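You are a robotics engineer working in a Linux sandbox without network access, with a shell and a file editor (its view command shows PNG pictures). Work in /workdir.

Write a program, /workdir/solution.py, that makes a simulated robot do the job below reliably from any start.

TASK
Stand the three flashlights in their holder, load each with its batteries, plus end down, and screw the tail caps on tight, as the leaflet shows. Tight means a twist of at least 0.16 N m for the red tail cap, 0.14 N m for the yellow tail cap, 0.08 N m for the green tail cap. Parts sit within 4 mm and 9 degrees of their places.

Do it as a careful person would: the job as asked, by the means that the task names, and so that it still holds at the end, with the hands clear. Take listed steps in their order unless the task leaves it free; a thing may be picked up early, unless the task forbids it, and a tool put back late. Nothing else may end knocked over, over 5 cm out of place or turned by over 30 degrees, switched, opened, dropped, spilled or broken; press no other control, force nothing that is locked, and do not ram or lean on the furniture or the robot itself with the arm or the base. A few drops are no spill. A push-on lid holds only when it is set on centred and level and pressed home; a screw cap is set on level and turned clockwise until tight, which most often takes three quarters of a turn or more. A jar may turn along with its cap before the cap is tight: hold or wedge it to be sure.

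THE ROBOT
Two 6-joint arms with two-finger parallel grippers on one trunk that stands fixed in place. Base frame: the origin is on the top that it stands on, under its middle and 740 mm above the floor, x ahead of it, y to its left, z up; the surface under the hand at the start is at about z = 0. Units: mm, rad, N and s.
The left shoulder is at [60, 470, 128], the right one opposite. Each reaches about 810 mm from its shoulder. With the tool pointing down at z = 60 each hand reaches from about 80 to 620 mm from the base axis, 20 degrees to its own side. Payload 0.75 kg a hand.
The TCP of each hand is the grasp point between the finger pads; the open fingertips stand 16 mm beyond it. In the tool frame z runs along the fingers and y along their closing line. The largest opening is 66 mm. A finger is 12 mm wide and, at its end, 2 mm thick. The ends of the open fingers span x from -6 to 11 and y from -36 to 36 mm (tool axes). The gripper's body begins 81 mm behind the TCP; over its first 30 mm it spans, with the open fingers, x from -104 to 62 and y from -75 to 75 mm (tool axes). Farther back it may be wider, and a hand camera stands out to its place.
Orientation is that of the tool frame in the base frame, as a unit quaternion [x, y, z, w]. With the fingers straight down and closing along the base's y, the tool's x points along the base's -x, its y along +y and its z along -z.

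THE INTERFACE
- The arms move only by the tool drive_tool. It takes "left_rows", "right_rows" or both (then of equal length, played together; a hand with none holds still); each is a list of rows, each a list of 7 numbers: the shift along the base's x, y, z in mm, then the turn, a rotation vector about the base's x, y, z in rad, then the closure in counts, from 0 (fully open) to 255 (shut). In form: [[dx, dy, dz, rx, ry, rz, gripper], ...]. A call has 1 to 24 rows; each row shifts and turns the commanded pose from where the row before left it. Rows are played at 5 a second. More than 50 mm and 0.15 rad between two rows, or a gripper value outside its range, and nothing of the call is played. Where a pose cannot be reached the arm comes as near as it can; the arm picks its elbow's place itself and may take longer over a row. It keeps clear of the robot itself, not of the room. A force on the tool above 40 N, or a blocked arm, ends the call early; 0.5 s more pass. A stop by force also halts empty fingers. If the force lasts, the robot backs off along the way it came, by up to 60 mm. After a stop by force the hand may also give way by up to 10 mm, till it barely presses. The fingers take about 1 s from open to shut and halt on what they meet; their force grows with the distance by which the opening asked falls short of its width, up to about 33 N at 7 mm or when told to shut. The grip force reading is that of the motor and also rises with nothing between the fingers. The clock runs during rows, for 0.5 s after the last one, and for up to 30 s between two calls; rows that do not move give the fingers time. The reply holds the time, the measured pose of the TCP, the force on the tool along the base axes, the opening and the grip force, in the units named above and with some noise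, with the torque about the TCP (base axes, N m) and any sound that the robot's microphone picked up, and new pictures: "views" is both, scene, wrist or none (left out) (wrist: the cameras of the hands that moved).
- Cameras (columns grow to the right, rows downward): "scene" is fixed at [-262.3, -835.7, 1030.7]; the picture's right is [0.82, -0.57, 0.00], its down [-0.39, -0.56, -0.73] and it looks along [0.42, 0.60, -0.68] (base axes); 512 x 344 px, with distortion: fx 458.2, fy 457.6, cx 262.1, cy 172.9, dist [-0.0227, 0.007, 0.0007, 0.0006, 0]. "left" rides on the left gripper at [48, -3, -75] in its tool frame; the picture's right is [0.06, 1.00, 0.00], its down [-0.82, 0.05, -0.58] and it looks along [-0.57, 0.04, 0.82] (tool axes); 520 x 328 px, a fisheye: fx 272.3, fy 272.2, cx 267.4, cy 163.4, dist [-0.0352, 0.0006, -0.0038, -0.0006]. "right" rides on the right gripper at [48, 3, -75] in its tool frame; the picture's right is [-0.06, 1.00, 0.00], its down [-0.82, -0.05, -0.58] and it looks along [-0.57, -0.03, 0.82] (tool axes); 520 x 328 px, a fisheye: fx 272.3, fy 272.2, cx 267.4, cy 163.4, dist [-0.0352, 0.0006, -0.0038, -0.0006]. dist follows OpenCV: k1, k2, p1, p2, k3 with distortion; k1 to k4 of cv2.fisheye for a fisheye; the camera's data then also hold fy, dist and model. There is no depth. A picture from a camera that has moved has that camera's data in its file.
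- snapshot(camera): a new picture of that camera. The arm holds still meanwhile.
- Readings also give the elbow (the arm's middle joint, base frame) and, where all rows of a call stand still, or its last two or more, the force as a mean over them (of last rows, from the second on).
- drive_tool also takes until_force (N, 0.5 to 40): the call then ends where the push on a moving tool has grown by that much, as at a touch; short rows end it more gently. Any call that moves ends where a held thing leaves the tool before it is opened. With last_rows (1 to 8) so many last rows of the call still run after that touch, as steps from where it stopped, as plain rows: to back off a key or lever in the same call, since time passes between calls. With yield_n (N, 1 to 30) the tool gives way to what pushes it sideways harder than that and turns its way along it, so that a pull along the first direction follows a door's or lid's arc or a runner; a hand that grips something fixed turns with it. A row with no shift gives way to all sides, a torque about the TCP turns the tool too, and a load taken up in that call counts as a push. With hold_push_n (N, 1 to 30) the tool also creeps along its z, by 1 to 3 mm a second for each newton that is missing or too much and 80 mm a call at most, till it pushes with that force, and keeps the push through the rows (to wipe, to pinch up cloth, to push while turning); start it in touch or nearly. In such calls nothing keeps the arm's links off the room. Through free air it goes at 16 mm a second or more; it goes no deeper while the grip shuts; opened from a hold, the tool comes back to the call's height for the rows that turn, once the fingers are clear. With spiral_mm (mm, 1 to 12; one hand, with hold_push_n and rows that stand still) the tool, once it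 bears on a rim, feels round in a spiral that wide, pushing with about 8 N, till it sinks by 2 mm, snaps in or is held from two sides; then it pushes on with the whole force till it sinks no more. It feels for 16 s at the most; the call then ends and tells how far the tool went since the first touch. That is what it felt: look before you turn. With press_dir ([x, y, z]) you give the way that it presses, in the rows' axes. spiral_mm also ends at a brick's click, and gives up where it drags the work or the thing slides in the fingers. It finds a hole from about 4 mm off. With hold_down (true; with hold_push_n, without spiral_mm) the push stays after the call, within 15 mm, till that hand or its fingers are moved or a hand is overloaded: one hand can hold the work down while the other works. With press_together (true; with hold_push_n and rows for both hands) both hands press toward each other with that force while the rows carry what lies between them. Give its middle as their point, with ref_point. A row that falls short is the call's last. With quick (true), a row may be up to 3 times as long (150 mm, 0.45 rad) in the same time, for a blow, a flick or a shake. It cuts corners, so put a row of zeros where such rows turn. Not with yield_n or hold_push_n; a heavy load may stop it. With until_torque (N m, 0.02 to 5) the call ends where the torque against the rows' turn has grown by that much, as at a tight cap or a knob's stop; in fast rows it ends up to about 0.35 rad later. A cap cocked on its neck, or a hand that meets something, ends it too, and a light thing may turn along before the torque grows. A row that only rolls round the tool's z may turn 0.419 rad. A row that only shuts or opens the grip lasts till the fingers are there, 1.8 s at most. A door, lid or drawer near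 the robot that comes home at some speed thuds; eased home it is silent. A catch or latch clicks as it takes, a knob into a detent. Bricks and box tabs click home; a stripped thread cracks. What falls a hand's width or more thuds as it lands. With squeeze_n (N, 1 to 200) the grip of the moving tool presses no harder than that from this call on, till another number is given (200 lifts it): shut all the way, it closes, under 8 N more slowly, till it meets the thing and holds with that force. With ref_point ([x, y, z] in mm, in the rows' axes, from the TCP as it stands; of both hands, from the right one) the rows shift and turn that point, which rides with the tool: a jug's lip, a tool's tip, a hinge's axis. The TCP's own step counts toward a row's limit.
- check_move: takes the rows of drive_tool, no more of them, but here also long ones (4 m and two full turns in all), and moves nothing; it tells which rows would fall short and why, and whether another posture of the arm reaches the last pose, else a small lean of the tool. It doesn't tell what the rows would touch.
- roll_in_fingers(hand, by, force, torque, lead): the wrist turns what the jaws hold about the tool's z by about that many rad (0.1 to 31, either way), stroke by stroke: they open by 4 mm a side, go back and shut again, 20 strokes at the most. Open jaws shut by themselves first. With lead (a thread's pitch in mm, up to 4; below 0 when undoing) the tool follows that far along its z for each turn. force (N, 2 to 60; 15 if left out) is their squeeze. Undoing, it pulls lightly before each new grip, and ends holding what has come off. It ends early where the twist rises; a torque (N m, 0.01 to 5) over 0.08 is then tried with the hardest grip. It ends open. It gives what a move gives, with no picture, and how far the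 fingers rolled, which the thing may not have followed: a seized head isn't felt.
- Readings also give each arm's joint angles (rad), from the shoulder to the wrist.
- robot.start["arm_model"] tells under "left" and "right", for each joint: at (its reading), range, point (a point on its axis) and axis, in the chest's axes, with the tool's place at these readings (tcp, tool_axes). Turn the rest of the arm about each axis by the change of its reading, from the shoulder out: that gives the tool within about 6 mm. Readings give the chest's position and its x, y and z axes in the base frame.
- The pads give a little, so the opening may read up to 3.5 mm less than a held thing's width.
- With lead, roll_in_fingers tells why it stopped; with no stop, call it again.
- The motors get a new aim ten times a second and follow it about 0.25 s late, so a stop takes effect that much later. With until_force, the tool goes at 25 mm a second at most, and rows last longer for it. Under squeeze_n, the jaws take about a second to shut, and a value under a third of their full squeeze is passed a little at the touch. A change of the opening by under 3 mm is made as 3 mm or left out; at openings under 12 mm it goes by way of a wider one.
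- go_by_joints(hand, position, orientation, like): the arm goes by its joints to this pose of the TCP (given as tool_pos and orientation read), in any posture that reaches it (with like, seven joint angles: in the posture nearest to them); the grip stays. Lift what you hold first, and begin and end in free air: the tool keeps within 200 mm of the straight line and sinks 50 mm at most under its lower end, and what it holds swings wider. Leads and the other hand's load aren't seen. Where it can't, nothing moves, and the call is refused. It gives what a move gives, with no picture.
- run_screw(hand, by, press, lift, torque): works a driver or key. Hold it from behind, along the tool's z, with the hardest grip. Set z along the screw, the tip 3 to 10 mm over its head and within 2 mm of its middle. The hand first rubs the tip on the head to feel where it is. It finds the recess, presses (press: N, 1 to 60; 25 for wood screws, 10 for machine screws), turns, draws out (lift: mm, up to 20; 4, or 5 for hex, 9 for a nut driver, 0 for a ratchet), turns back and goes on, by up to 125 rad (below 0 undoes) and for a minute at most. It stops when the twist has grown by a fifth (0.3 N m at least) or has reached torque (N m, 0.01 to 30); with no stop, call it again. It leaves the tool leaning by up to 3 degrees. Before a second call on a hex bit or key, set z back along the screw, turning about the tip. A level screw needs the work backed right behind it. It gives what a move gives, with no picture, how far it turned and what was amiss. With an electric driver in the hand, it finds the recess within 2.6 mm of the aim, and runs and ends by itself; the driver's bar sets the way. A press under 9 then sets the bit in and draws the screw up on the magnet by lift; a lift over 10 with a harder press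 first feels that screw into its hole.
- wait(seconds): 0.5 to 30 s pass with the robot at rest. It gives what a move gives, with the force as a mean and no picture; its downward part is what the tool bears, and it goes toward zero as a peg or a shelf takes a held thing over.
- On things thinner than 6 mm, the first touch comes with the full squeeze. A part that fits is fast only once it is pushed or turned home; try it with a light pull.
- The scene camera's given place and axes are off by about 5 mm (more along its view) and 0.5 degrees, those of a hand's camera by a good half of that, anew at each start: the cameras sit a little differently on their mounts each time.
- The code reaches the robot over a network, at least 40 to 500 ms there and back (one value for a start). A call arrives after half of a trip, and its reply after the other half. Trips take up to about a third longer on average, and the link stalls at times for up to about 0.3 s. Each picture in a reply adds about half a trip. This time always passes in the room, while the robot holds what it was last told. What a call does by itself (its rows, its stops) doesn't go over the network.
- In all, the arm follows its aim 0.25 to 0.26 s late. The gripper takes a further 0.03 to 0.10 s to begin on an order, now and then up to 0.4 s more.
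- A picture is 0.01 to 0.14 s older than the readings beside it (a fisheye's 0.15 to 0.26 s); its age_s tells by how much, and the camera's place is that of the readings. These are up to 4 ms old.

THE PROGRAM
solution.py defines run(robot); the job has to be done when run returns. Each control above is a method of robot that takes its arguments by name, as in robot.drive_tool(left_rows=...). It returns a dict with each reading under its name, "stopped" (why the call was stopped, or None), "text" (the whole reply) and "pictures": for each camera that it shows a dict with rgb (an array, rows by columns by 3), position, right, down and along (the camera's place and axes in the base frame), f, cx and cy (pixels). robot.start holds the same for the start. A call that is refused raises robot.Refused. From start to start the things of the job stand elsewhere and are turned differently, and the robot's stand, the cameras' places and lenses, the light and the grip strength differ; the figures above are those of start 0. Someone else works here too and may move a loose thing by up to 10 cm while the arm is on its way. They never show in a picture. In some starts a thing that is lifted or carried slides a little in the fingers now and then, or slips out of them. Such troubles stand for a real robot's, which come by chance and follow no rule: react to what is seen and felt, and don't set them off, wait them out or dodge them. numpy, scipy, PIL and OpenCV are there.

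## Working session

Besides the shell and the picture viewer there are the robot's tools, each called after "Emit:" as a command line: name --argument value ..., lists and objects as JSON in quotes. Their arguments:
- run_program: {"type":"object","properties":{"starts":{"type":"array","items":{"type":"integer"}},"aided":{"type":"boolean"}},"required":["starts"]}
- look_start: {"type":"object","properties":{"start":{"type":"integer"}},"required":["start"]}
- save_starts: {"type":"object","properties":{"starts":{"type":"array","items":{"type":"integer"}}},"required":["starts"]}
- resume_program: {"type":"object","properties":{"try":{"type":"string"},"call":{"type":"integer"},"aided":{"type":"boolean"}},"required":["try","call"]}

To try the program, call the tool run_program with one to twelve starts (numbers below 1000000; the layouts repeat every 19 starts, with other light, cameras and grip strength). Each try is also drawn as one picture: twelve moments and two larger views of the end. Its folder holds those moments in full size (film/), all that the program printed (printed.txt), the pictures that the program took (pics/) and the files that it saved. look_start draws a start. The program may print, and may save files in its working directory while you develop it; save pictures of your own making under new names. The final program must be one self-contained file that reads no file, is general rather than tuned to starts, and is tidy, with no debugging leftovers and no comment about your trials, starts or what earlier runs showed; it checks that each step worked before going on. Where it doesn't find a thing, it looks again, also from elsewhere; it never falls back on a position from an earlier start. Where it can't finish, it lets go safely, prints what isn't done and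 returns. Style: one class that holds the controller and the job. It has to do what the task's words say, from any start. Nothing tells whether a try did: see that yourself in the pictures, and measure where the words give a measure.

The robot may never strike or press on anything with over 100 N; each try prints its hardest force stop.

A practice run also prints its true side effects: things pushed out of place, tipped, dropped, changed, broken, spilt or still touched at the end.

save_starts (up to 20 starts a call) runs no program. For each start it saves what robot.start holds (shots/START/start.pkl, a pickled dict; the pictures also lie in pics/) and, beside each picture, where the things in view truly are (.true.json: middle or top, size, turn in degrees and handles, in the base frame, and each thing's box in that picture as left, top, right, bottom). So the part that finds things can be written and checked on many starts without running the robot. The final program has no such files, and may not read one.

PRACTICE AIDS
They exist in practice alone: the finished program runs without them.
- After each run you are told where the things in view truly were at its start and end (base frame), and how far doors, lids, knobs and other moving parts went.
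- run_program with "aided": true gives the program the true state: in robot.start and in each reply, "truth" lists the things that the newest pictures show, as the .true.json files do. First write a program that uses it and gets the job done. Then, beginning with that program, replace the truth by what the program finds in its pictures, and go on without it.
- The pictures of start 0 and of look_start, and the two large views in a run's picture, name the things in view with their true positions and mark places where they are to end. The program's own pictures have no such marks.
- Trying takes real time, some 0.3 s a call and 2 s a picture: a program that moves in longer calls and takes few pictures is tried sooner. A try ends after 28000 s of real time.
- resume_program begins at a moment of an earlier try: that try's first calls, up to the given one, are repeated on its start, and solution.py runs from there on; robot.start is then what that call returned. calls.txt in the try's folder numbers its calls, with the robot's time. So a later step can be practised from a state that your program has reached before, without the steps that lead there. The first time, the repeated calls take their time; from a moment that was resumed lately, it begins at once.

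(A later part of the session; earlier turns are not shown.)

```bash
cd /workdir && wc -l src/*.py dev/x2.py dev/rec.py && cat src/a_head.py && cat src/g_steps.py
```

```text
   62 src/a_head.py
   62 src/b_geom.py
  222 src/c_arm.py
  404 src/d_vis.py
  468 src/e_job.py
   66 src/f_plan.py
  221 src/g_steps.py
   25 dev/x2.py
   77 dev/rec.py
 1607 total
"""Stands three flashlights in their holder, loads their cells and screws their tail caps on.

The hand cameras do the sensing. Outline models of the parts are fitted to the pictures, and one
Kalman filter keeps the poses of all parts together with the errors of the arms and camera mounts.
Lengths are in mm, angles in rad; a pose is a 4 x 4 matrix. Each loose part has its origin at the
end that goes in first, and its z axis points up once it is in place.
"""
from itertools import product

import cv2
import numpy as np
from scipy import ndimage
from scipy.sparse.csgraph import dijkstra
from scipy.spatial.transform import Rotation


class Bag:
    """A record of named values."""

    def __init__(self, **values):
        self.__dict__.update(values)


HANDS = ("left", "right")
UP = np.array([0.0, 0, 1])

RED, YELLOW, GREEN, BLUE, BLACK, SLATE, PALE, OTHER = range(8)
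KITS = [
    Bag(name="red", colour=RED, socket=-85.5, flat=26, height=168, tube=22.2, thread=20.45, bore=17.7,
        cap=24.5, twist=0.16, cell="D", cells=2, cell_radius=16.4, cell_length=61, band=15.3),
    Bag(name="yellow", colour=YELLOW, socket=5.0, flat=22, height=196, tube=18.5, thread=16.6, bore=13.75,
        cap=20.5, twist=0.14, cell="C", cells=3, cell_radius=12.8, cell_length=50, band=12.7),
    Bag(name="green", colour=GREEN, socket=88.5, flat=15, height=147, tube=12.6, thread=10.5, bore=7.95,
        cap=15.0, twist=0.08, cell="AA", cells=2, cell_radius=7.0, cell_length=50, band=12.3)]
PLATE_TOP, SOCKET_TOP, SOCKET_Y = 9.7, 28.0, 4.0
CAP_HEIGHT, THREAD_LENGTH, REST_LIFT = 24.0, 10.0, 5.2

SHOULDER = {"left": np.array([60.0, 470, 128]), "right": np.array([60.0, -470, 128])}
UPPER_ARM, FOREARM, HAND = np.array([59.55, 0, 300]), 300.0, 199.7
TOOL_AXES = np.array([[0, 0, 1.0], [0, 1, 0], [-1, 0, 0]])
Q_LOW = np.array([-2.9, -1.72, 0.34, -2.93, 0.16, -2.95])
Q_HIGH = np.array([2.9, 1.16, 2.98, 2.93, 2.13, 2.95])
Q_WEIGHT = np.array([450, 400, 300, 170, 200, 90.0])
DEAD_BAND = np.array([[1.2, 16, 4.5, 1.5, 2.5, 0.5], [1.2, 9, 2.5, 1.5, 2.5, 0.5], [1.2, 26, 7, 1.5, 2.5, 0.5]]) / 1000
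OFFSET_DOUBT = np.array([20, 8, 10, 25, 35, 25]) / 1000
DRIFT_DOUBT, DRIFT_WAY = np.array([1, 2.5, 3, 4, 5, 2]) / 1000, 200.0
MOUNT_DOUBT = np.array([3, 3, 3, 0.005, 0.005, 0.005])
MIRROR = {"left": np.ones(6), "right": np.array([-1, 1, 1, -1, 1, -1])}
PARKED = np.array([0.1, -0.45, 1.6, 0, 1.9, 0])
SURVEY = np.array([[-0.99, -0.07, 1.32, 0, 1.39, -2.4], [-0.27, -0.07, 1.32, 0, 2.0, -2.4],
                   [-0.23, -0.31, 1.51, 0, 1.83, -1.0], [-0.64, -0.07, 1.27, 0, 2.04, 0.6],
                   [-0.53, -0.19, 1.55, 0, 1.58, 1.8], [-0.24, 0.06, 1.19, 0, 1.79, 2.4],
                   [0.79, -0.66, 1.71, 0, 1.79, 2.4]])
SIGHT, PADS = np.array([-0.29, 0, 0.957]), np.array([4, 0, 11.0])
FULL_OPENING = 66.0
FINGER = np.array([[-28.8, 7.7, -60], [-1.0, 0, 15.8], [9.1, 0.26, 16.5], [19.7, 27.0, -40]])
POLE = np.array([[*p, 26] for p in np.linspace([20, 0, 50], [-160, 0, 600], 20)] + [[10, 0, 45, 62]])
MAP_LOW, MAP_STEP, MAP_SHAPE = np.array([-200.0, -800, 0]), 10.0, (100, 160, 40)


class Mishap(Exception):
    """A step did not work out; the text tells what was found."""

    # ------------------------------------------------------------ handling

    def set_opening(self, arm, width):
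        grip = int(round(255 * (1 - width / FULL_OPENING)))
        if grip != arm.grip:
            arm.grip = grip
            self.play(arm, [], still=2)

    def miss(self, arm, goal, tip):
        """How far the tool's point tip is from where it is at the goal: sideways, and upward."""
        d = apply(self.pose(arm), tip) - apply(goal, tip)
        return np.hypot(d[0], d[1]), d[2]

    def steer(self, arm, goal, tip, sideways, upward=2.0, step=6.0):
        """Moves to a pose, and on until the point tip is within these distances of its place."""
        for attempt in range(5):
            off, high = self.miss(arm, goal, tip)
            turned = np.abs(self.pose(arm) - goal)[:3, :3].max()
            if off < sideways and abs(high) < upward and turned < 0.03:
                break
            if np.hypot(off, high) > 5 or turned > 0.04:
                self.glide(arm, goal, step, tip)
            else:
                self.trim(arm, goal, tip, sideways, upward)

    def arrive(self, arm, goal, heights):
        """Travels to the first of these heights above a pose that the arm reaches with room around it."""
        world, on_tool = self.world(arm, with_other=False), self.on_tool(arm)
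        postures = [q for q in (backward(arm.hand, shift(0, 0, z) @ goal) for z in heights) if q is not None]
        if not postures:
            raise Mishap(f"the {arm.hand} arm can't reach that far")
        self.travel(arm, next((q for q in postures if clearance(arm.hand, q, on_tool, world).min() > 20), postures[-1]))

    def pick(self, arm, thing, grasp):
        """Takes a thing from the table and lifts it."""
        def goal(height=0.0):
            return shift(0, 0, height) @ self.pose(thing) @ grasp

        hover = self.hover_height(thing)
        self.set_opening(arm, open_width(thing))
        self.arrive(arm, goal(), hover + np.array([70, 45, 20, 0]))
        self.look([arm], thing)
        self.steer(arm, goal(hover), PADS, 2.5, 5.0, 10.0)
        view, = self.look([arm], thing)
        if thing.kind == "cell" and plus_sign(view, thing, self.relative(thing, arm.camera)[0], self.pose(thing)[2, :3]) < 0:
            self.forget(thing)
            raise Mishap(f"the {thing.name} has its plus end the other way")
        self.steer(arm, goal(9), PADS, 2.0, 4.0)
        self.look([arm], thing)
        self.steer(arm, goal(), PADS, 1.2, 1.2, 4.0)
        self.set_opening(arm, 0)
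        if not -5 < self.opening(arm) - grip_width(thing) < 2:
            self.set_opening(arm, open_width(thing))
            raise Mishap(f"the fingers did not close on the {thing.name}")
        self.attach(thing, arm)
        self.centre_in_fingers(thing)
        self.rise(arm, 45, 8.0)
        self.look([arm], thing)

    def centre_in_fingers(self, thing):
        """Tells the filter that the closing fingers have brought a thing's axis midway between them."""
        about_pads = adjoint(inverse(thing.pose) @ shift(*PADS))
        self.cov[thing.slot, thing.slot] += about_pads @ np.diag(np.array([0.8, 3, 0.8, 0.03, 0.03, 0.03])**2) @ about_pads.T
        axis, pinch = thing.pose[:3, 2], apply(inverse(thing.pose), PADS) * UP
        pose = frame(Rotation.align_vectors(axis * [1, 0, 1], axis)[0].as_matrix() @ thing.pose[:3, :3])
        pose[:3, 3] = apply(thing.pose, pinch) * [1, 0, 1] - apply(pose, pinch)
        normal = unit(np.cross(axis, [0, 1, 0]))
        spread = np.diag([1e4, 0.3**2, 1e4, 10, 10, 10])
        spread[3:, 3:] -= (10 - 0.015**2) * np.outer(normal, normal)
        self.constrain(thing, thing.parent, pose, about_pads @ spread @ about_pads.T)

    def least_known_way(self, thing, base):
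        """The level direction in which a thing's place in a base is least known, scaled by that doubt."""
        H = self.pose(thing)[:2, :3] @ self.relative(thing, base)[1][:3]
        values, vectors = np.linalg.eigh(H @ self.cov @ H.T)
        return vectors[:, 1] * np.sqrt(values[1])

    def line_up(self, arm, thing, goal):
        """Carries a held thing to just above its goal.

        Returns the tool's pose for any height above the seat, and the arms whose cameras see it.
        """
        costs = self.rate_seats(arm, thing, goal, inverse(thing.pose))
        seat, watcher = goal.seats[np.argmin(costs)], self.other(arm)
        eyes, watched = [arm], [thing] + [goal.base] * (goal.base is not None)
        if not np.isfinite(costs.min()):
            raise Mishap(f"the {thing.name} can't be brought to its place the way it is held")

        def tool(height):
            return self.pose(goal.base) @ shift(0, 0, height) @ seat @ inverse(thing.pose)

        self.arrive(arm, tool(goal.entry), (42, 32, 22))
        mouth = apply(self.pose(goal.base) @ seat, UP * goal.entry)
        if goal.base is not None and self.watch(watcher, mouth, mouth - self.pose(arm.camera)[:3, 3]):
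            eyes.append(watcher)
        self.look(eyes, *watched)
        self.steer(arm, tool(goal.entry + 16), thing.pose[:3, 3], 2.5, 5.0)
        self.look(eyes, *watched)
        if goal.base is not None:
            self.steer(arm, tool(goal.entry + 6), thing.pose[:3, 3], 1.0, 3.0)
            for attempt in range(4):
                self.look(eyes, *watched)
                blind = self.least_known_way(thing, goal.base)
                if attempt < 2 and np.linalg.norm(blind) > 0.6 and watcher in eyes:
                    self.watch(watcher, mouth, blind)
                elif self.miss(arm, tool(0), thing.pose[:3, 3])[0] < 1.0:
                    break
                self.steer(arm, tool(goal.entry + 6), thing.pose[:3, 3], 0.7, 3.0)
        return tool, eyes

    def insert(self, arm, thing, goal, press):
        """Lowers a held thing into its base, down to the seat and by press beyond; returns the arms that watch."""
        tool, eyes = self.line_up(arm, thing, goal)
        seated, tip = tool(0), thing.pose[:3, 3]
        for push in range(3):
            if push == 2:
                raise Mishap(f"the {thing.name} does not go in")
            self.glide(arm, shift(0, 0, goal.entry - 8) @ seated, 3.0, tip, free=False)
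            if self.miss(arm, seated, tip)[1] < goal.entry - 4.5:
                break
        self.glide(arm, shift(0, 0, -press) @ seated, 4.0, tip, free=False)
        self.look(eyes, goal.base, thing)
        off, high = self.miss(arm, tool(0), thing.pose[:3, 3])
        if off > 4 or high > goal.entry - 9:
            raise Mishap(f"the {thing.name} has not gone in")
        return eyes

    def let_go(self, arm, thing, base):
        self.attach(thing, base)
        self.cov[thing.slot, thing.slot] += np.diag(np.array([1.5, 1.5, 3, 0.03, 0.03, 0.03])**2)
        self.set_opening(arm, open_width(thing))

    def set_down(self, arm, thing, goal):
        """Stands a held thing on the table."""
        tool, _ = self.line_up(arm, thing, goal)
        self.steer(arm, tool(4), thing.pose[:3, 3], 4.0, 2.0)
        self.glide(arm, tool(-2), 2.5, thing.pose[:3, 3], free=False)
        self.let_go(arm, thing, None)
        self.rest_on_table(thing)
        self.rise(arm, self.hover_height(thing), 10.0)
        self.look([arm], thing)

    def fetch(self, thing):
        """Gets a thing into a hand that can take it to its goal, by way of the table if need be."""
        goal = self.goal_of(thing)
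        if thing.parent in self.arms:
            return thing.parent, goal
        plan = self.plan(thing, self.pose(thing), goal)
        if plan is None:
            relay = self.plan_relay(thing, goal)
            if relay is None:
                raise Mishap(f"no way was found to handle the {thing.name}")
            self.pick(relay.plan.arm, thing, relay.plan.grasp)
            self.set_down(relay.plan.arm, thing, relay.goal)
            return self.fetch(thing)
        self.pick(plan.arm, thing, plan.grasp)
        return plan.arm, goal

    # ------------------------------------------------------------ the job

    def settle(self, light):
        """Tells the filter that a flashlight, left to itself, stands upright somewhere in its socket."""
        seat = max(self.goal_of(light).seats, key=lambda T: T[:3, 0] @ light.pose[:3, 0])
        self.cov[light.slot, light.slot] += np.diag(np.array([1, 1, 2, 0.03, 0.03, 0.03])**2)
        self.constrain(light, self.holder, seat, np.diag(np.array([0.6, 0.6, 0.2, 0.002, 0.002, 0.03])**2))

    def stand_light(self, light):
        arm, goal = self.fetch(light)
        eyes = self.insert(arm, light, goal, 1.0)
        self.let_go(arm, light, self.holder)
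        self.settle(light)
        light.done = True
        self.rise(arm, self.hover_height(light), 10.0)
        self.look(eyes, light)

    def load_cell(self, cell):
        arm, goal = self.fetch(cell)
        light, eyes = goal.base, self.insert(arm, cell, goal, 0.0)
        self.set_opening(arm, open_width(cell))
        if (self.share(self.snap(arm), cell) or 0) > 0.3:
            self.set_opening(arm, 0)
            raise Mishap(f"the {cell.name} does not slide down")
        cell.parent, cell.pose, cell.done = None, None, True
        if all(t.done for t in self.things if t.kind == "cell" and t.kit is cell.kit):
            light.parts[-1].material = PALE
        self.settle(light)
        self.rise(arm, 40, 10.0)
        self.look(eyes[-1:])

    def recover(self):
        """Gets the hands into free air after a mishap, and notes what has slipped out of them."""
        for arm in self.arms:
            thing = self.load(arm)
            if thing is not None and self.opening(arm) < grip_width(thing) - 8:
                thing.fallen = True
                self.forget(thing)
                self.set_opening(arm, 30)
            if clearance(arm.hand, self.posture(arm), self.on_tool(arm), self.world(arm, with_other=False)).min() < 20:
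                self.rise(arm, 45, 8.0)
        for light in self.things:
            if light.kind == "light" and light.done and self.is_known(light):
                self.settle(light)

    def carry_out(self, step, thing):
        """Does one step of the job, and tries again after a mishap."""
        for self.setbacks in range(6):
            try:
                if self.setbacks:
                    self.recover()
                if thing.done:
                    return
                for needed in (self.holder, thing):
                    if not self.is_known(needed):
                        self.search(needed)
                return step(thing)
            except (Mishap, self.robot.Refused) as mishap:
                self.note(f"{mishap}")

    def note(self, text):
        print(text)
```

```bash
cd /workdir && cat src/e_job.py
```

```text
# ---------------------------------------------------------------- controller and job

class FlashlightJob:
    """Controls the two arms and does the job.

    Arms, cameras and things form a tree: each camera and thing has its pose in a parent's frame
    (None is the base), and a slot in the filter's covariance for the error of that pose.
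    """

    def __init__(self, robot):
        self.robot, self.reading, self.rng = robot, robot.start, np.random.default_rng(0)
        self.things, self.arms = make_things(), []
        self.holder, self.setbacks = self.things[0], 0
        for n, hand in enumerate(HANDS):
            tool = self.read_tool(hand)
            arm = Bag(kind="arm", hand=hand, q=backward(hand, tool, 0.5), error=np.zeros(12), command=tool, grip=0,
                      bias=np.zeros(6), side=np.zeros(6), band=DEAD_BAND[0], slot=slice(18 * n, 18 * n + 12))
            arm.mount = inverse(tool) @ read_picture(robot.start["pictures"][hand]).pose
            arm.camera = Bag(kind="camera", parent=arm, pose=arm.mount, slot=slice(18 * n + 12, 18 * n + 18))
            self.arms.append(arm)
        doubts = [OFFSET_DOUBT, DRIFT_DOUBT, MOUNT_DOUBT] * 2 + [np.zeros(6)] * len(self.things)
        self.cov = np.diag(np.concatenate(doubts)**2)
        self.field = distance_field(np.clip(2.2 * (map_points()[..., 0] - 380), 200, 280))

    # ------------------------------------------------------------ the filter

    def posture(self, arm):
        """The arm's true joint angles, as far as they are known."""
        return arm.q + arm.error[:6] + arm.error[6:]

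    def pose(self, node):
        """The pose of a tool, a camera or a thing in the base frame."""
        if node is None:
            return np.eye(4)
        return forward(node.hand, self.posture(node)) if node.kind == "arm" else self.pose(node.parent) @ node.pose

    def motions(self, node):
        """The small motion in the base frame that each of the filter's errors gives a node."""
        H = np.zeros((6, len(self.cov)))
        if node is not None and node.kind == "arm":
            H[:, node.slot] = np.tile(joint_motions(node.hand, self.posture(node)), 2)
        elif node is not None:
            H = self.motions(node.parent)
            H[:, node.slot] = adjoint(self.pose(node))
        return H

    def relative(self, node, base):
        """A node's pose in the frame of base, and how the filter's errors move it there (own axes)."""
        T = self.pose(node)
        return inverse(self.pose(base)) @ T, adjoint(inverse(T)) @ (self.motions(node) - self.motions(base))

    def correct(self, H, info, pull):
        """The Kalman update for a measured small motion, given in information form."""
        gain = self.cov @ H.T @ np.linalg.inv(np.eye(6) + info @ H @ self.cov @ H.T)
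        change, cov = gain @ pull, self.cov - gain @ info @ H @ self.cov
        self.cov = (cov + cov.T) / 2
        for arm in self.arms:
            arm.error += change[arm.slot]
        for node in [arm.camera for arm in self.arms] + self.known():
            node.pose = node.pose @ nudge(change[node.slot])

    def constrain(self, thing, base, pose, spread):
        """Tells the filter that a thing has this pose in the frame of base, with this covariance."""
        T, H = self.relative(thing, base)
        step, info = inverse(T) @ pose, np.linalg.inv(spread)
        self.correct(H, info, info @ np.concatenate([step[:3, 3], rotation_vector(step[:3, :3])]))

    def attach(self, thing, parent):
        """From now on a thing moves with this parent."""
        pose, H = self.relative(thing, parent)
        A = np.eye(len(self.cov))
        A[thing.slot] = H
        thing.parent, thing.pose, self.cov = parent, pose, A @ self.cov @ A.T

    def assume(self, thing, parent, pose, spread):
        """Forgets what was known of a thing's pose and sets a new one."""
        self.cov[thing.slot], self.cov[:, thing.slot] = 0, 0
        thing.parent, thing.pose, self.cov[thing.slot, thing.slot] = parent, pose, spread

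    def set_joints(self, arm, q):
        """Takes new joint readings; the part of the arm's error that depends on its posture fades."""
        keep = np.exp(-np.linalg.norm((q - arm.q) * Q_WEIGHT) / DRIFT_WAY)
        drift = slice(arm.slot.start + 6, arm.slot.stop)
        arm.q, arm.error[6:] = q, keep * arm.error[6:]
        self.cov[drift] *= keep
        self.cov[:, drift] *= keep
        self.cov[drift, drift] += np.diag(DRIFT_DOUBT**2 * (1 - keep**2))

    def known(self):
        return [t for t in self.things if self.is_known(t)]

    def is_known(self, node):
        return node is None or node.kind == "arm" or node.pose is not None and self.is_known(node.parent)

    def other(self, arm):
        return self.arms[arm is self.arms[0]]

    def load(self, arm):
        """The thing in an arm's fingers, or None."""
        return next((t for t in self.things if t.parent is arm), None)

    # ------------------------------------------------------------ moving

    def read_tool(self, hand):
        return frame(Rotation.from_quat(self.reading[f"{hand}_orientation"]).as_matrix(), self.reading[f"{hand}_tool_pos"])

    def opening(self, arm):
        return self.reading[f"{arm.hand}_opening"]

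    def order(self, control, **arguments):
        """Calls one of the robot's controls and takes in its readings."""
        self.reading = getattr(self.robot, control)(**arguments)
        for arm in self.arms:
            q = backward(arm.hand, self.read_tool(arm.hand), 0.5)
            self.set_joints(arm, arm.q if q is None else q)
        return self.reading

    def resync(self, arm):
        """After a stop or a call that steers by itself, commands go on from where the tool is."""
        arm.command, arm.bias, arm.side = self.read_tool(arm.hand), np.zeros(6), np.zeros(6)

    def play(self, arm, postures, still=0, learn=False):
        """Drives through true postures; each joint's command leads by its friction's dead band."""
        start, side, rows = arm.q, arm.side, []
        last, command, run = start, backward(arm.hand, arm.command, 0.5), np.zeros(6)
        for q in np.array(postures).reshape(-1, 6) - (self.posture(arm) - arm.q):
            side, run, last = np.clip(side + (q - last) / 0.0005, -1, 1), run * (run * (q - last) >= 0) + q - last, q
            command = q + arm.bias + side * arm.band
            T = forward(arm.hand, command)
            row = np.concatenate([T[:3, 3] - arm.command[:3, 3], rotation_vector(T[:3, :3] @ arm.command[:3, :3].T)])
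            parts = 1 + int(max(np.linalg.norm(row[:3]) / 49, np.linalg.norm(row[3:]) / 0.147))
            rows += [[*(row / parts).tolist(), arm.grip]] * parts
            arm.command = T
        rows += [[0, 0, 0, 0, 0, 0, arm.grip]] * still
        for some in np.array_split(np.arange(len(rows)), 1 + (len(rows) - 1) // 24):
            stopped = self.order("drive_tool", **{f"{arm.hand}_rows": [rows[i] for i in some]})["stopped"]
            if stopped:
                self.resync(arm)
                raise Mishap(f"the {arm.hand} arm was stopped: {stopped}")
        if command is not None:
            lag, moved = command - arm.q, (arm.q - start) * side
            sure = (np.abs(side) == 1) & ((run * side > 0.04) | (moved > 0.003) & (moved < 2 * run * side + 0.02))
            side = np.where(sure, side, np.clip((lag - arm.bias) / arm.band, -1, 1))
            turned = learn & sure & (side * arm.side < -0.9) & (moved < 0.08)
            arm.band = np.clip(arm.band + turned * 0.12 * ((lag - arm.bias) * side - arm.band), *DEAD_BAND[1:])
            arm.side, arm.bias = side, lag - side * arm.band

    def glide(self, arm, goal, step=6.0, tip=np.zeros(3), free=True):
        """Takes the tool to a pose, its point tip on a straight line; free tells that it touches nothing."""
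        T = self.pose(arm)
        w = rotation_vector(goal[:3, :3] @ T[:3, :3].T)
        w *= max(0, 1 - 0.006 / (np.linalg.norm(w) + 1e-9))
        a, b = apply(T, tip), apply(goal, tip)
        end, postures = backward(arm.hand, goal, 0.12), []
        bend = 0 if end is None else np.abs(end - self.posture(arm)).max()
        for t in easing(max(np.linalg.norm(b - a), 250 * np.linalg.norm(w), 170 * bend) / step):
            R = Rotation.from_rotvec(t * w).as_matrix() @ T[:3, :3]
            postures.append(backward(arm.hand, frame(R, a + t * (b - a) - R @ tip), 0.12))
        if any(q is None for q in postures):
            raise Mishap(f"the {arm.hand} arm can't reach that far")
        self.play(arm, postures, still=1, learn=free)

    def trim(self, arm, goal, tip, sideways, upward):
        """A small correction of the point tip, made by the joints that friction will upset least."""
        T, q = self.pose(arm), self.posture(arm)
        scale = 1 / np.array([sideways, sideways, upward, 0.02, 0.02, 0.03])
        J = scale[:, None] * (adjoint(shift(*-apply(T, tip))) @ joint_motions(arm.hand, q))
        error = scale * np.concatenate([apply(goal, tip) - apply(T, tip), rotation_vector(goal[:3, :3] @ T[:3, :3].T)])
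        choices = []
        for used in np.array(list(product((0, 1), repeat=6))):
            A = J * used
            change = np.linalg.solve(A.T @ A + np.eye(6) / 0.06**2, A.T @ error)
            doubt = used * (0.0004 + 0.15 * np.abs(np.sign(change) - arm.side) * arm.band)
            choices.append((((A @ change - error)**2).sum() + ((J * doubt)**2).sum() + change @ change / 0.06**2, change))
        change = min(choices, key=lambda c: c[0])[1]
        self.play(arm, q + easing(np.abs(change).max() / 0.02)[:, None] * change, still=1, learn=True)

    def on_tool(self, arm):
        """Balls in the tool frame that cover the hand and what it holds."""
        thing, balls = self.load(arm), hand_balls(self.opening(arm))
        return balls if thing is None else np.vstack([balls, load_balls(thing, thing.pose)])

    def world(self, arm, ignore=(), with_other=True):
        """What an arm has to keep clear of."""
        blocks = [(self.pose(t) @ shift(0, 0, t.length / 2),
                   np.array([130, 50, t.length / 2] if t is self.holder else [t.radius, t.length / 2]))
                  for t in self.known() if t.parent is not arm and t not in ignore]
        blocks += [(shift(x, y, 0), np.array([112, 25])) for x, y, _ in SHOULDER.values()]
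        other = self.other(arm)
        P, radius = arm_balls(other.hand, self.posture(other) if with_other else PARKED * MIRROR[other.hand], self.on_tool(other))
        return Bag(field=self.field, floor=0.0, blocks=blocks, balls=np.vstack([POLE, np.column_stack([P[0], radius + 10])]))

    def try_travel(self, arm, goal):
        """Takes an arm through free air to a posture; False if no way is free."""
        thing, world, on_tool = self.load(arm), self.world(arm), self.on_tool(arm)
        alone = clearance(arm.hand, goal, on_tool, self.world(arm, with_other=False))
        if (clearance(arm.hand, goal, on_tool, world) < np.minimum(alone, 30) - 1).any():
            return False
        upright = thing is not None and thing.kind == "light" and self.pose(thing)[2, 2] > 0.9
        path = find_path(arm.hand, self.posture(arm), goal, on_tool, world, self.rng, thing.pose[:3, 2] if upright else None)
        if path is None:
            return False
        self.play(arm, pace(arm.hand, path, 26 if thing else 38), still=1)
        return True

    def travel(self, arm, goal):
        """Takes an arm to a posture; the other arm makes way if it has to."""
        if not self.try_travel(arm, goal):
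            self.park(self.other(arm))
            if not self.try_travel(arm, goal):
                raise Mishap(f"no free way was found for the {arm.hand} arm")

    def park(self, arm):
        """Takes an arm back to its own side; False if no way is free."""
        home = PARKED * MIRROR[arm.hand]
        return np.abs(self.posture(arm) - home).max() < 0.1 or self.try_travel(arm, home)

    def rise(self, arm, height, step=15.0):
        """Lifts the tool straight up by this much, or as far as the arm reaches."""
        goals = [shift(0, 0, z) @ self.pose(arm) for z in np.arange(height, 0, -5.0)]
        goal = next((T for T in goals if backward(arm.hand, T) is not None), None)
        if goal is not None:
            self.glide(arm, goal, step, free=False)

    # ------------------------------------------------------------ seeing

    def snap(self, arm):
        view = read_picture(self.robot.snapshot(camera=arm.hand)["pictures"][arm.hand])
        other = self.other(arm)
        self.set_joints(arm, backward(arm.hand, view.pose @ inverse(arm.mount), 0.5))
        P, radius = arm_balls(other.hand, self.posture(other), self.on_tool(other))
        view.arm, view.q, view.screens = arm, arm.q, np.vstack([POLE, np.column_stack([P[0], radius])])
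        view.clear = clear_of_fingers(view, arm.camera.pose, self.opening(arm))
        balls = hand_balls(self.opening(other))
        P = apply(inverse(self.pose(arm.camera)) @ self.pose(other), balls[:, :3])
        for point, uv, radius in zip(P, project(view.lens, P), balls[:, 3]):
            if point[2] > 50:
                cv2.circle(view.clear, tuple(uv.astype(int).tolist()), int(1.5 + view.lens.f[0] * radius / np.linalg.norm(point)), 0, -1)
        return view

    def bodies(self, view, skip=None):
        """The known things with their poses in a picture's camera, its arm being where it took it."""
        self.set_joints(view.arm, view.q)
        into = inverse(self.pose(view.arm.camera))
        return [(t, into @ self.pose(t)) for t in self.known() if t is not skip]

    def measure(self, view, thing, extra=0.0):
        """Fits a thing to a picture near its expected pose, with some extra covariance; or None."""
        others = self.bodies(view, thing)
        T, H = self.relative(thing, view.arm.camera)
        spread = H @ self.cov @ H.T + extra + np.diag([1e-2] * 3 + [1e-6] * 3)
        result = fit(view, lambda pose: contour(view, thing, pose, others), T,
                     1.5 * spread + picture_doubt(thing, T, UP * thing.length / 2))
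        if result is None or result.count < 12:
            return result and Bag(support=0.0, surprise=0.0)
        damp = np.linalg.inv(np.eye(6) + result.info @ picture_doubt(thing, T, result.edge.points[result.borne].mean(0)))
        info, pull = damp @ result.info, damp @ result.pull
        push = np.linalg.solve(np.eye(6) + info @ spread, pull)
        return Bag(H=H, info=info, pull=pull, support=result.support, surprise=push @ spread @ push, edge=result.edge)

    def track(self, view, thing, wanted):
        """Follows a thing in a picture: True if it is seen, False if it is gone, None if that can't be told.

        A wanted thing may have moved a little; any other serves as a landmark only where it fits well.
        """
        first = self.measure(view, thing)
        if first is None:
            return None
        if wanted and (first.support < 0.65 or first.surprise > 25):
            extra = self.looseness(thing)
            second = self.measure(view, thing, extra)
            if second and second.surprise < 16 and second.support > max(0.55, first.support + 0.2 * (first.surprise < 25) - 0.05):
                self.cov[thing.slot, thing.slot] += extra
                self.correct(second.H, second.info, second.pull)
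                return True
        if first.support > (0.48 if wanted else 0.6) and first.surprise < (25 if wanted else 16):
            self.correct(first.H, first.info, first.pull)
            return True
        share = self.share(view, thing)
        return False if share is not None and share < 0.15 else None

    def share(self, view, thing):
        """How much of a thing's colour a picture shows where it should be; None if that place is hidden."""
        others = self.bodies(view, thing)
        ray = np.linspace(self.pose(view.arm.camera)[:3, 3], middle(thing, self.pose(thing)), 30)[:, None]
        if (np.linalg.norm(ray - view.screens[:, :3], axis=2) < view.screens[:, 3] + 30).any():
            return None
        return colour_share(view, thing, self.relative(thing, view.arm.camera)[0], others)

    def looseness(self, thing):
        """The covariance of a small unforeseen move of a thing."""
        if thing.parent is None:
            return spread_on_table(thing, thing.pose, 8, 0.15)
        if thing.parent.kind == "arm":
            about_pads = adjoint(inverse(thing.pose) @ shift(*PADS))
            slide = np.concatenate([thing.pose[:3, 2], np.zeros(3)])
            spread = about_pads @ (np.diag(np.array([2.5, 0.2, 2.5, 0.01, 0.12, 0.01])**2) + 25 * np.outer(slide, slide)) @ about_pads.T
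            return spread + np.diag([0, 0, 0, 0, 0, 0.05**2])
        return np.diag(np.array([0.6, 0.6, 2, 0.02, 0.02, 0.05])**2)

    def rest_on_table(self, thing, lift=0.0, doubt=0.4):
        """Tells the filter that a thing stands or lies on the table, in the way that it seems to."""
        pose = self.pose(thing)
        stance = min(stances(thing, True), key=lambda T: abs(T[2, 2] - pose[2, 2]))
        axis, centre = pose[:3, 2], middle(thing, pose)
        wanted = unit(axis * [1, 1, 0]) * np.hypot(*stance[:2, 2]) + UP * stance[2, 2]
        level = frame(Rotation.align_vectors(wanted, axis)[0].as_matrix() @ pose[:3, :3])
        level[:3, 3] = [*centre[:2], middle(thing, stance)[2] + lift] - middle(thing, level)
        self.constrain(thing, None, level, spread_on_table(thing, level, 300, 3, doubt))

    def find(self, thing, views, fallen=False):
        """Looks for a thing in some pictures and, if it is there, begins to track it."""
        found = []
        for view in views:
            others = self.bodies(view)
            found += [Bag(score=score, pose=pose, view=view, at=middle(thing, pose)[:2])
                      for score, pose in detect(view, self.pose(view.arm.camera), thing, others, fallen)]
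        for t in self.known():
            if t.parent is None and t is not self.holder and thing is not self.holder:
                found = [f for f in found if np.linalg.norm(f.at - middle(t, t.pose)[:2]) > t.radius + thing.radius - 4]
        found = [f for f in found if f.at[0] < 620]
        if not found:
            return False
        near = 18 if thing.kind == "cell" else 50
        best = max(found, key=lambda f: 2 * f.score + sum(
            max([g.score - 0.25 for g in found if g.view is view and np.linalg.norm(g.at - f.at) < near] + [0]) for view in views))
        self.set_joints(best.view.arm, best.view.q)
        self.assume(thing, best.view.arm.camera, inverse(self.pose(best.view.arm.camera)) @ best.pose, np.zeros((6, 6)))
        first = self.measure(best.view, thing, np.diag([9.0] * 3 + [1e-3] * 3))
        self.cov[thing.slot, thing.slot] = np.diag([1e3] * 3 + [0.05, 0.05, 0.05 if thing.kind in ("holder", "light") else 1e-4])
        if first is None or first.support < 0.4:
            thing.pose = None
            return False
        self.correct(first.H, first.info, first.pull)
        self.attach(thing, None)
        for _ in range(2):
            self.rest_on_table(thing, *(() if thing.kind != "cell" else (2.5, 3.0) if fallen else (REST_LIFT, 0.6)))
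        for view in views:
            if view is not best.view:
                result = self.measure(view, thing)
                if result and result.support > 0.5 and result.surprise < 25:
                    self.correct(result.H, result.info, result.pull)
        return True

    def calibrate_mount(self, arm, views):
        """Finds how the camera sits on the hand from the open fingers, which all its pictures share."""
        mine = [view for view in views if view.arm is arm]
        view = read_picture(dict(mine[0].picture, rgb=np.percentile([v.rgb for v in mine], 65, axis=0)))
        view.clear = np.pad(np.ones(np.array(view.wood.shape) - 6, np.float32), 3)
        T, H = self.relative(arm, arm.camera)
        result = fit(view, lambda pose: finger_contour(view, pose), T, H @ self.cov @ H.T + np.eye(6) * 1e-8)
        if result and result.support > 0.5:
            damp = np.linalg.inv(np.eye(6) + result.info @ np.diag(np.array([0.3, 0.2, 0.5, 0.006, 0.006, 0.006])**2))
            self.correct(H, damp @ result.info, damp @ result.pull)

    def map_obstacles(self, views):
        """Marks as taken whatever part of the table is neither seen bare nor explained by a known thing."""
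        points, self.bare = map_points(), np.zeros(MAP_SHAPE[:2], bool)
        for view in views:
            self.set_joints(view.arm, view.q)
            P = apply(inverse(self.pose(view.arm.camera)), points)
            self.bare |= (sample(bare_table(view), project(view.lens, P)) > 0.9) & (np.linalg.norm(P, axis=-1) < 720)
        taken = ~self.bare
        for t in self.known():
            d = np.abs(apply(inverse(self.pose(t)), points) - UP * t.length / 2)
            taken &= ((d[..., 0] > 165) | (d[..., 1] > 85) if t is self.holder else np.linalg.norm(d, axis=-1) > 85
                      if t.kind == "cell" else np.hypot(d[..., 0], d[..., 1]) > t.radius + 45)
        labels = ndimage.label(ndimage.binary_closing(ndimage.binary_opening(taken, np.ones((2, 2))), np.ones((5, 5))))[0]
        taken = (labels > 0) & (np.bincount(labels.ravel())[labels] > 14)
        depth = np.cumsum(taken & (points[..., 0] > 400), axis=0) * MAP_STEP
        self.field = distance_field(taken * np.clip(50 + 2.2 * depth, 95, 280))

    def take_views(self, spots):
        """A picture from each spot (an arm and a posture) that can be reached."""
        views = []
        for arm, q in spots:
            self.park(self.other(arm))
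            if self.try_travel(arm, q):
                views.append(self.snap(arm))
        return views

    def find_missing(self, views):
        """Looks in some pictures for all things whose place isn't known."""
        now = [arm.q for arm in self.arms]
        for thing in sorted(self.things, key=lambda t: ("holder", "light", "cap", "cell").index(t.kind)):
            if thing.pose is None and not thing.done:
                if not self.find(thing, views, thing.fallen) and thing.last_place is not None and not thing.fallen:
                    thing.fallen = self.find(thing, views, True)
        for arm, q in zip(self.arms, now):
            self.set_joints(arm, q)

    def survey(self):
        """Finds all things and maps what else stands on the table."""
        for arm in self.arms:
            self.rise(arm, 290 - self.pose(arm)[2, 3])
        self.park(self.arms[0])
        views = self.take_views([(arm, q * MIRROR[arm.hand]) for arm in self.arms for q in SURVEY])
        now = [arm.q for arm in self.arms]
        for arm in self.arms:
            self.calibrate_mount(arm, views)
        self.find_missing(views)
        self.map_obstacles(views)
        for arm, q in zip(self.arms, now):
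            self.set_joints(arm, q)

    def search(self, thing):
        """Looks again for a missing thing: first around its last place, then all over the table."""
        def remoteness(spot):
            camera = forward(spot[0].hand, spot[1]) @ spot[0].mount
            ray = (np.array([300, 0, 0]) if thing.last_place is None else thing.last_place * [1, 1, 0]) - camera[:3, 3]
            return np.linalg.norm(ray) / 600 - unit(ray) @ unit(camera[:3, 2] + 0.2 * -camera[:3, 1]) + bool(self.load(spot[0]))

        spots = [(arm, q * MIRROR[arm.hand] + self.rng.normal(size=6) * 0.04) for arm in self.arms for q in SURVEY]
        order, views = np.argsort([remoteness(spot) for spot in spots]), []
        for some in (order[:4], order[4:]):
            views += self.take_views([spots[n] for n in sorted(some)])
            self.find_missing(views)
            if self.is_known(thing):
                return
        raise Mishap(f"the {thing.name} is nowhere to be seen")

    def forget(self, thing):
        thing.last_place, thing.parent, thing.pose = middle(thing, self.pose(thing)), None, None
        thing.fallen |= thing.kind == "cell"

    def follow(self, view, wanted=()):
        """Follows the near things in a picture, the wanted ones last; returns those that it shows."""
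        eye, seen = self.pose(view.arm.camera)[:3, 3], []
        near = [t for t in self.known() if np.linalg.norm(middle(t, self.pose(t)) - eye) < 480]
        for thing in sorted(near, key=lambda t: t in wanted):
            found = self.is_known(thing) and self.track(view, thing, thing in wanted)
            if found:
                seen.append(thing)
            elif found is False and self.is_known(thing) and thing.parent is None:
                self.forget(thing)
        return seen

    def look(self, arms, *wanted):
        """Takes a picture with each of these arms; each wanted thing has to be seen in one of them."""
        views, seen = [], []
        for arm in arms:
            views.append(self.snap(arm))
            seen += self.follow(views[-1], wanted)
        for thing in wanted:
            if thing not in seen or not self.is_known(thing):
                root = self.holder if thing.parent is self.holder else thing
                if root.parent is None and root.pose is not None:
                    self.forget(root)
                raise Mishap(f"the {thing.name} is not seen where it was expected")
        return views

    def watch(self, arm, point, blind):
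        """Brings an idle arm's camera to see a point across the direction blind; False if it can't get there."""
        poses = [viewpoint(point, *where) for where in product((190, 240, 300, 380), circle(24), (0.5, 0.75, 1.0))]
        q = np.array([self.posture(arm)] + [q for q in (backward(arm.hand, T, -0.12) for T in poses) if q is not None])
        links, world = chain(arm.hand, q), self.world(arm)
        sight = point - links.tcp - links.tool @ arm.camera.pose[:3, 3]
        ray, far = unit(sight), np.linalg.norm(sight, axis=1)
        hidden = gaps(point - np.linspace(70, 180, 12)[:, None, None] * ray, world).min(0)
        aside = np.linalg.norm(np.einsum("nij,ni->nj", links.tool, ray) - SIGHT, axis=1)
        room = clearance(arm.hand, q, self.on_tool(arm), world).min(1)
        costs = (4 * (unit(ray[:, :2]) @ unit(blind[:2]))**2 + (far / 300)**2 + 3 * (ray[:, 2] + 0.4)**2 + 2 * ramp(room, 70, 30)
                 + 3 * ramp(hidden, 25, 0) + 0.1 * q[:, 3]**2 + 0.05 * q[:, 5]**2 + 0.4 * (np.arange(len(q)) > 0)
                 + 0.5 * self.setbacks * self.rng.uniform(size=len(q)))
        costs[(room < 30) | (aside > 0.2) | (far > 400)] = np.inf
        return any(n == 0 or self.try_travel(arm, q[n]) for n in np.argsort(costs)[:4] if np.isfinite(costs[n]))
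```

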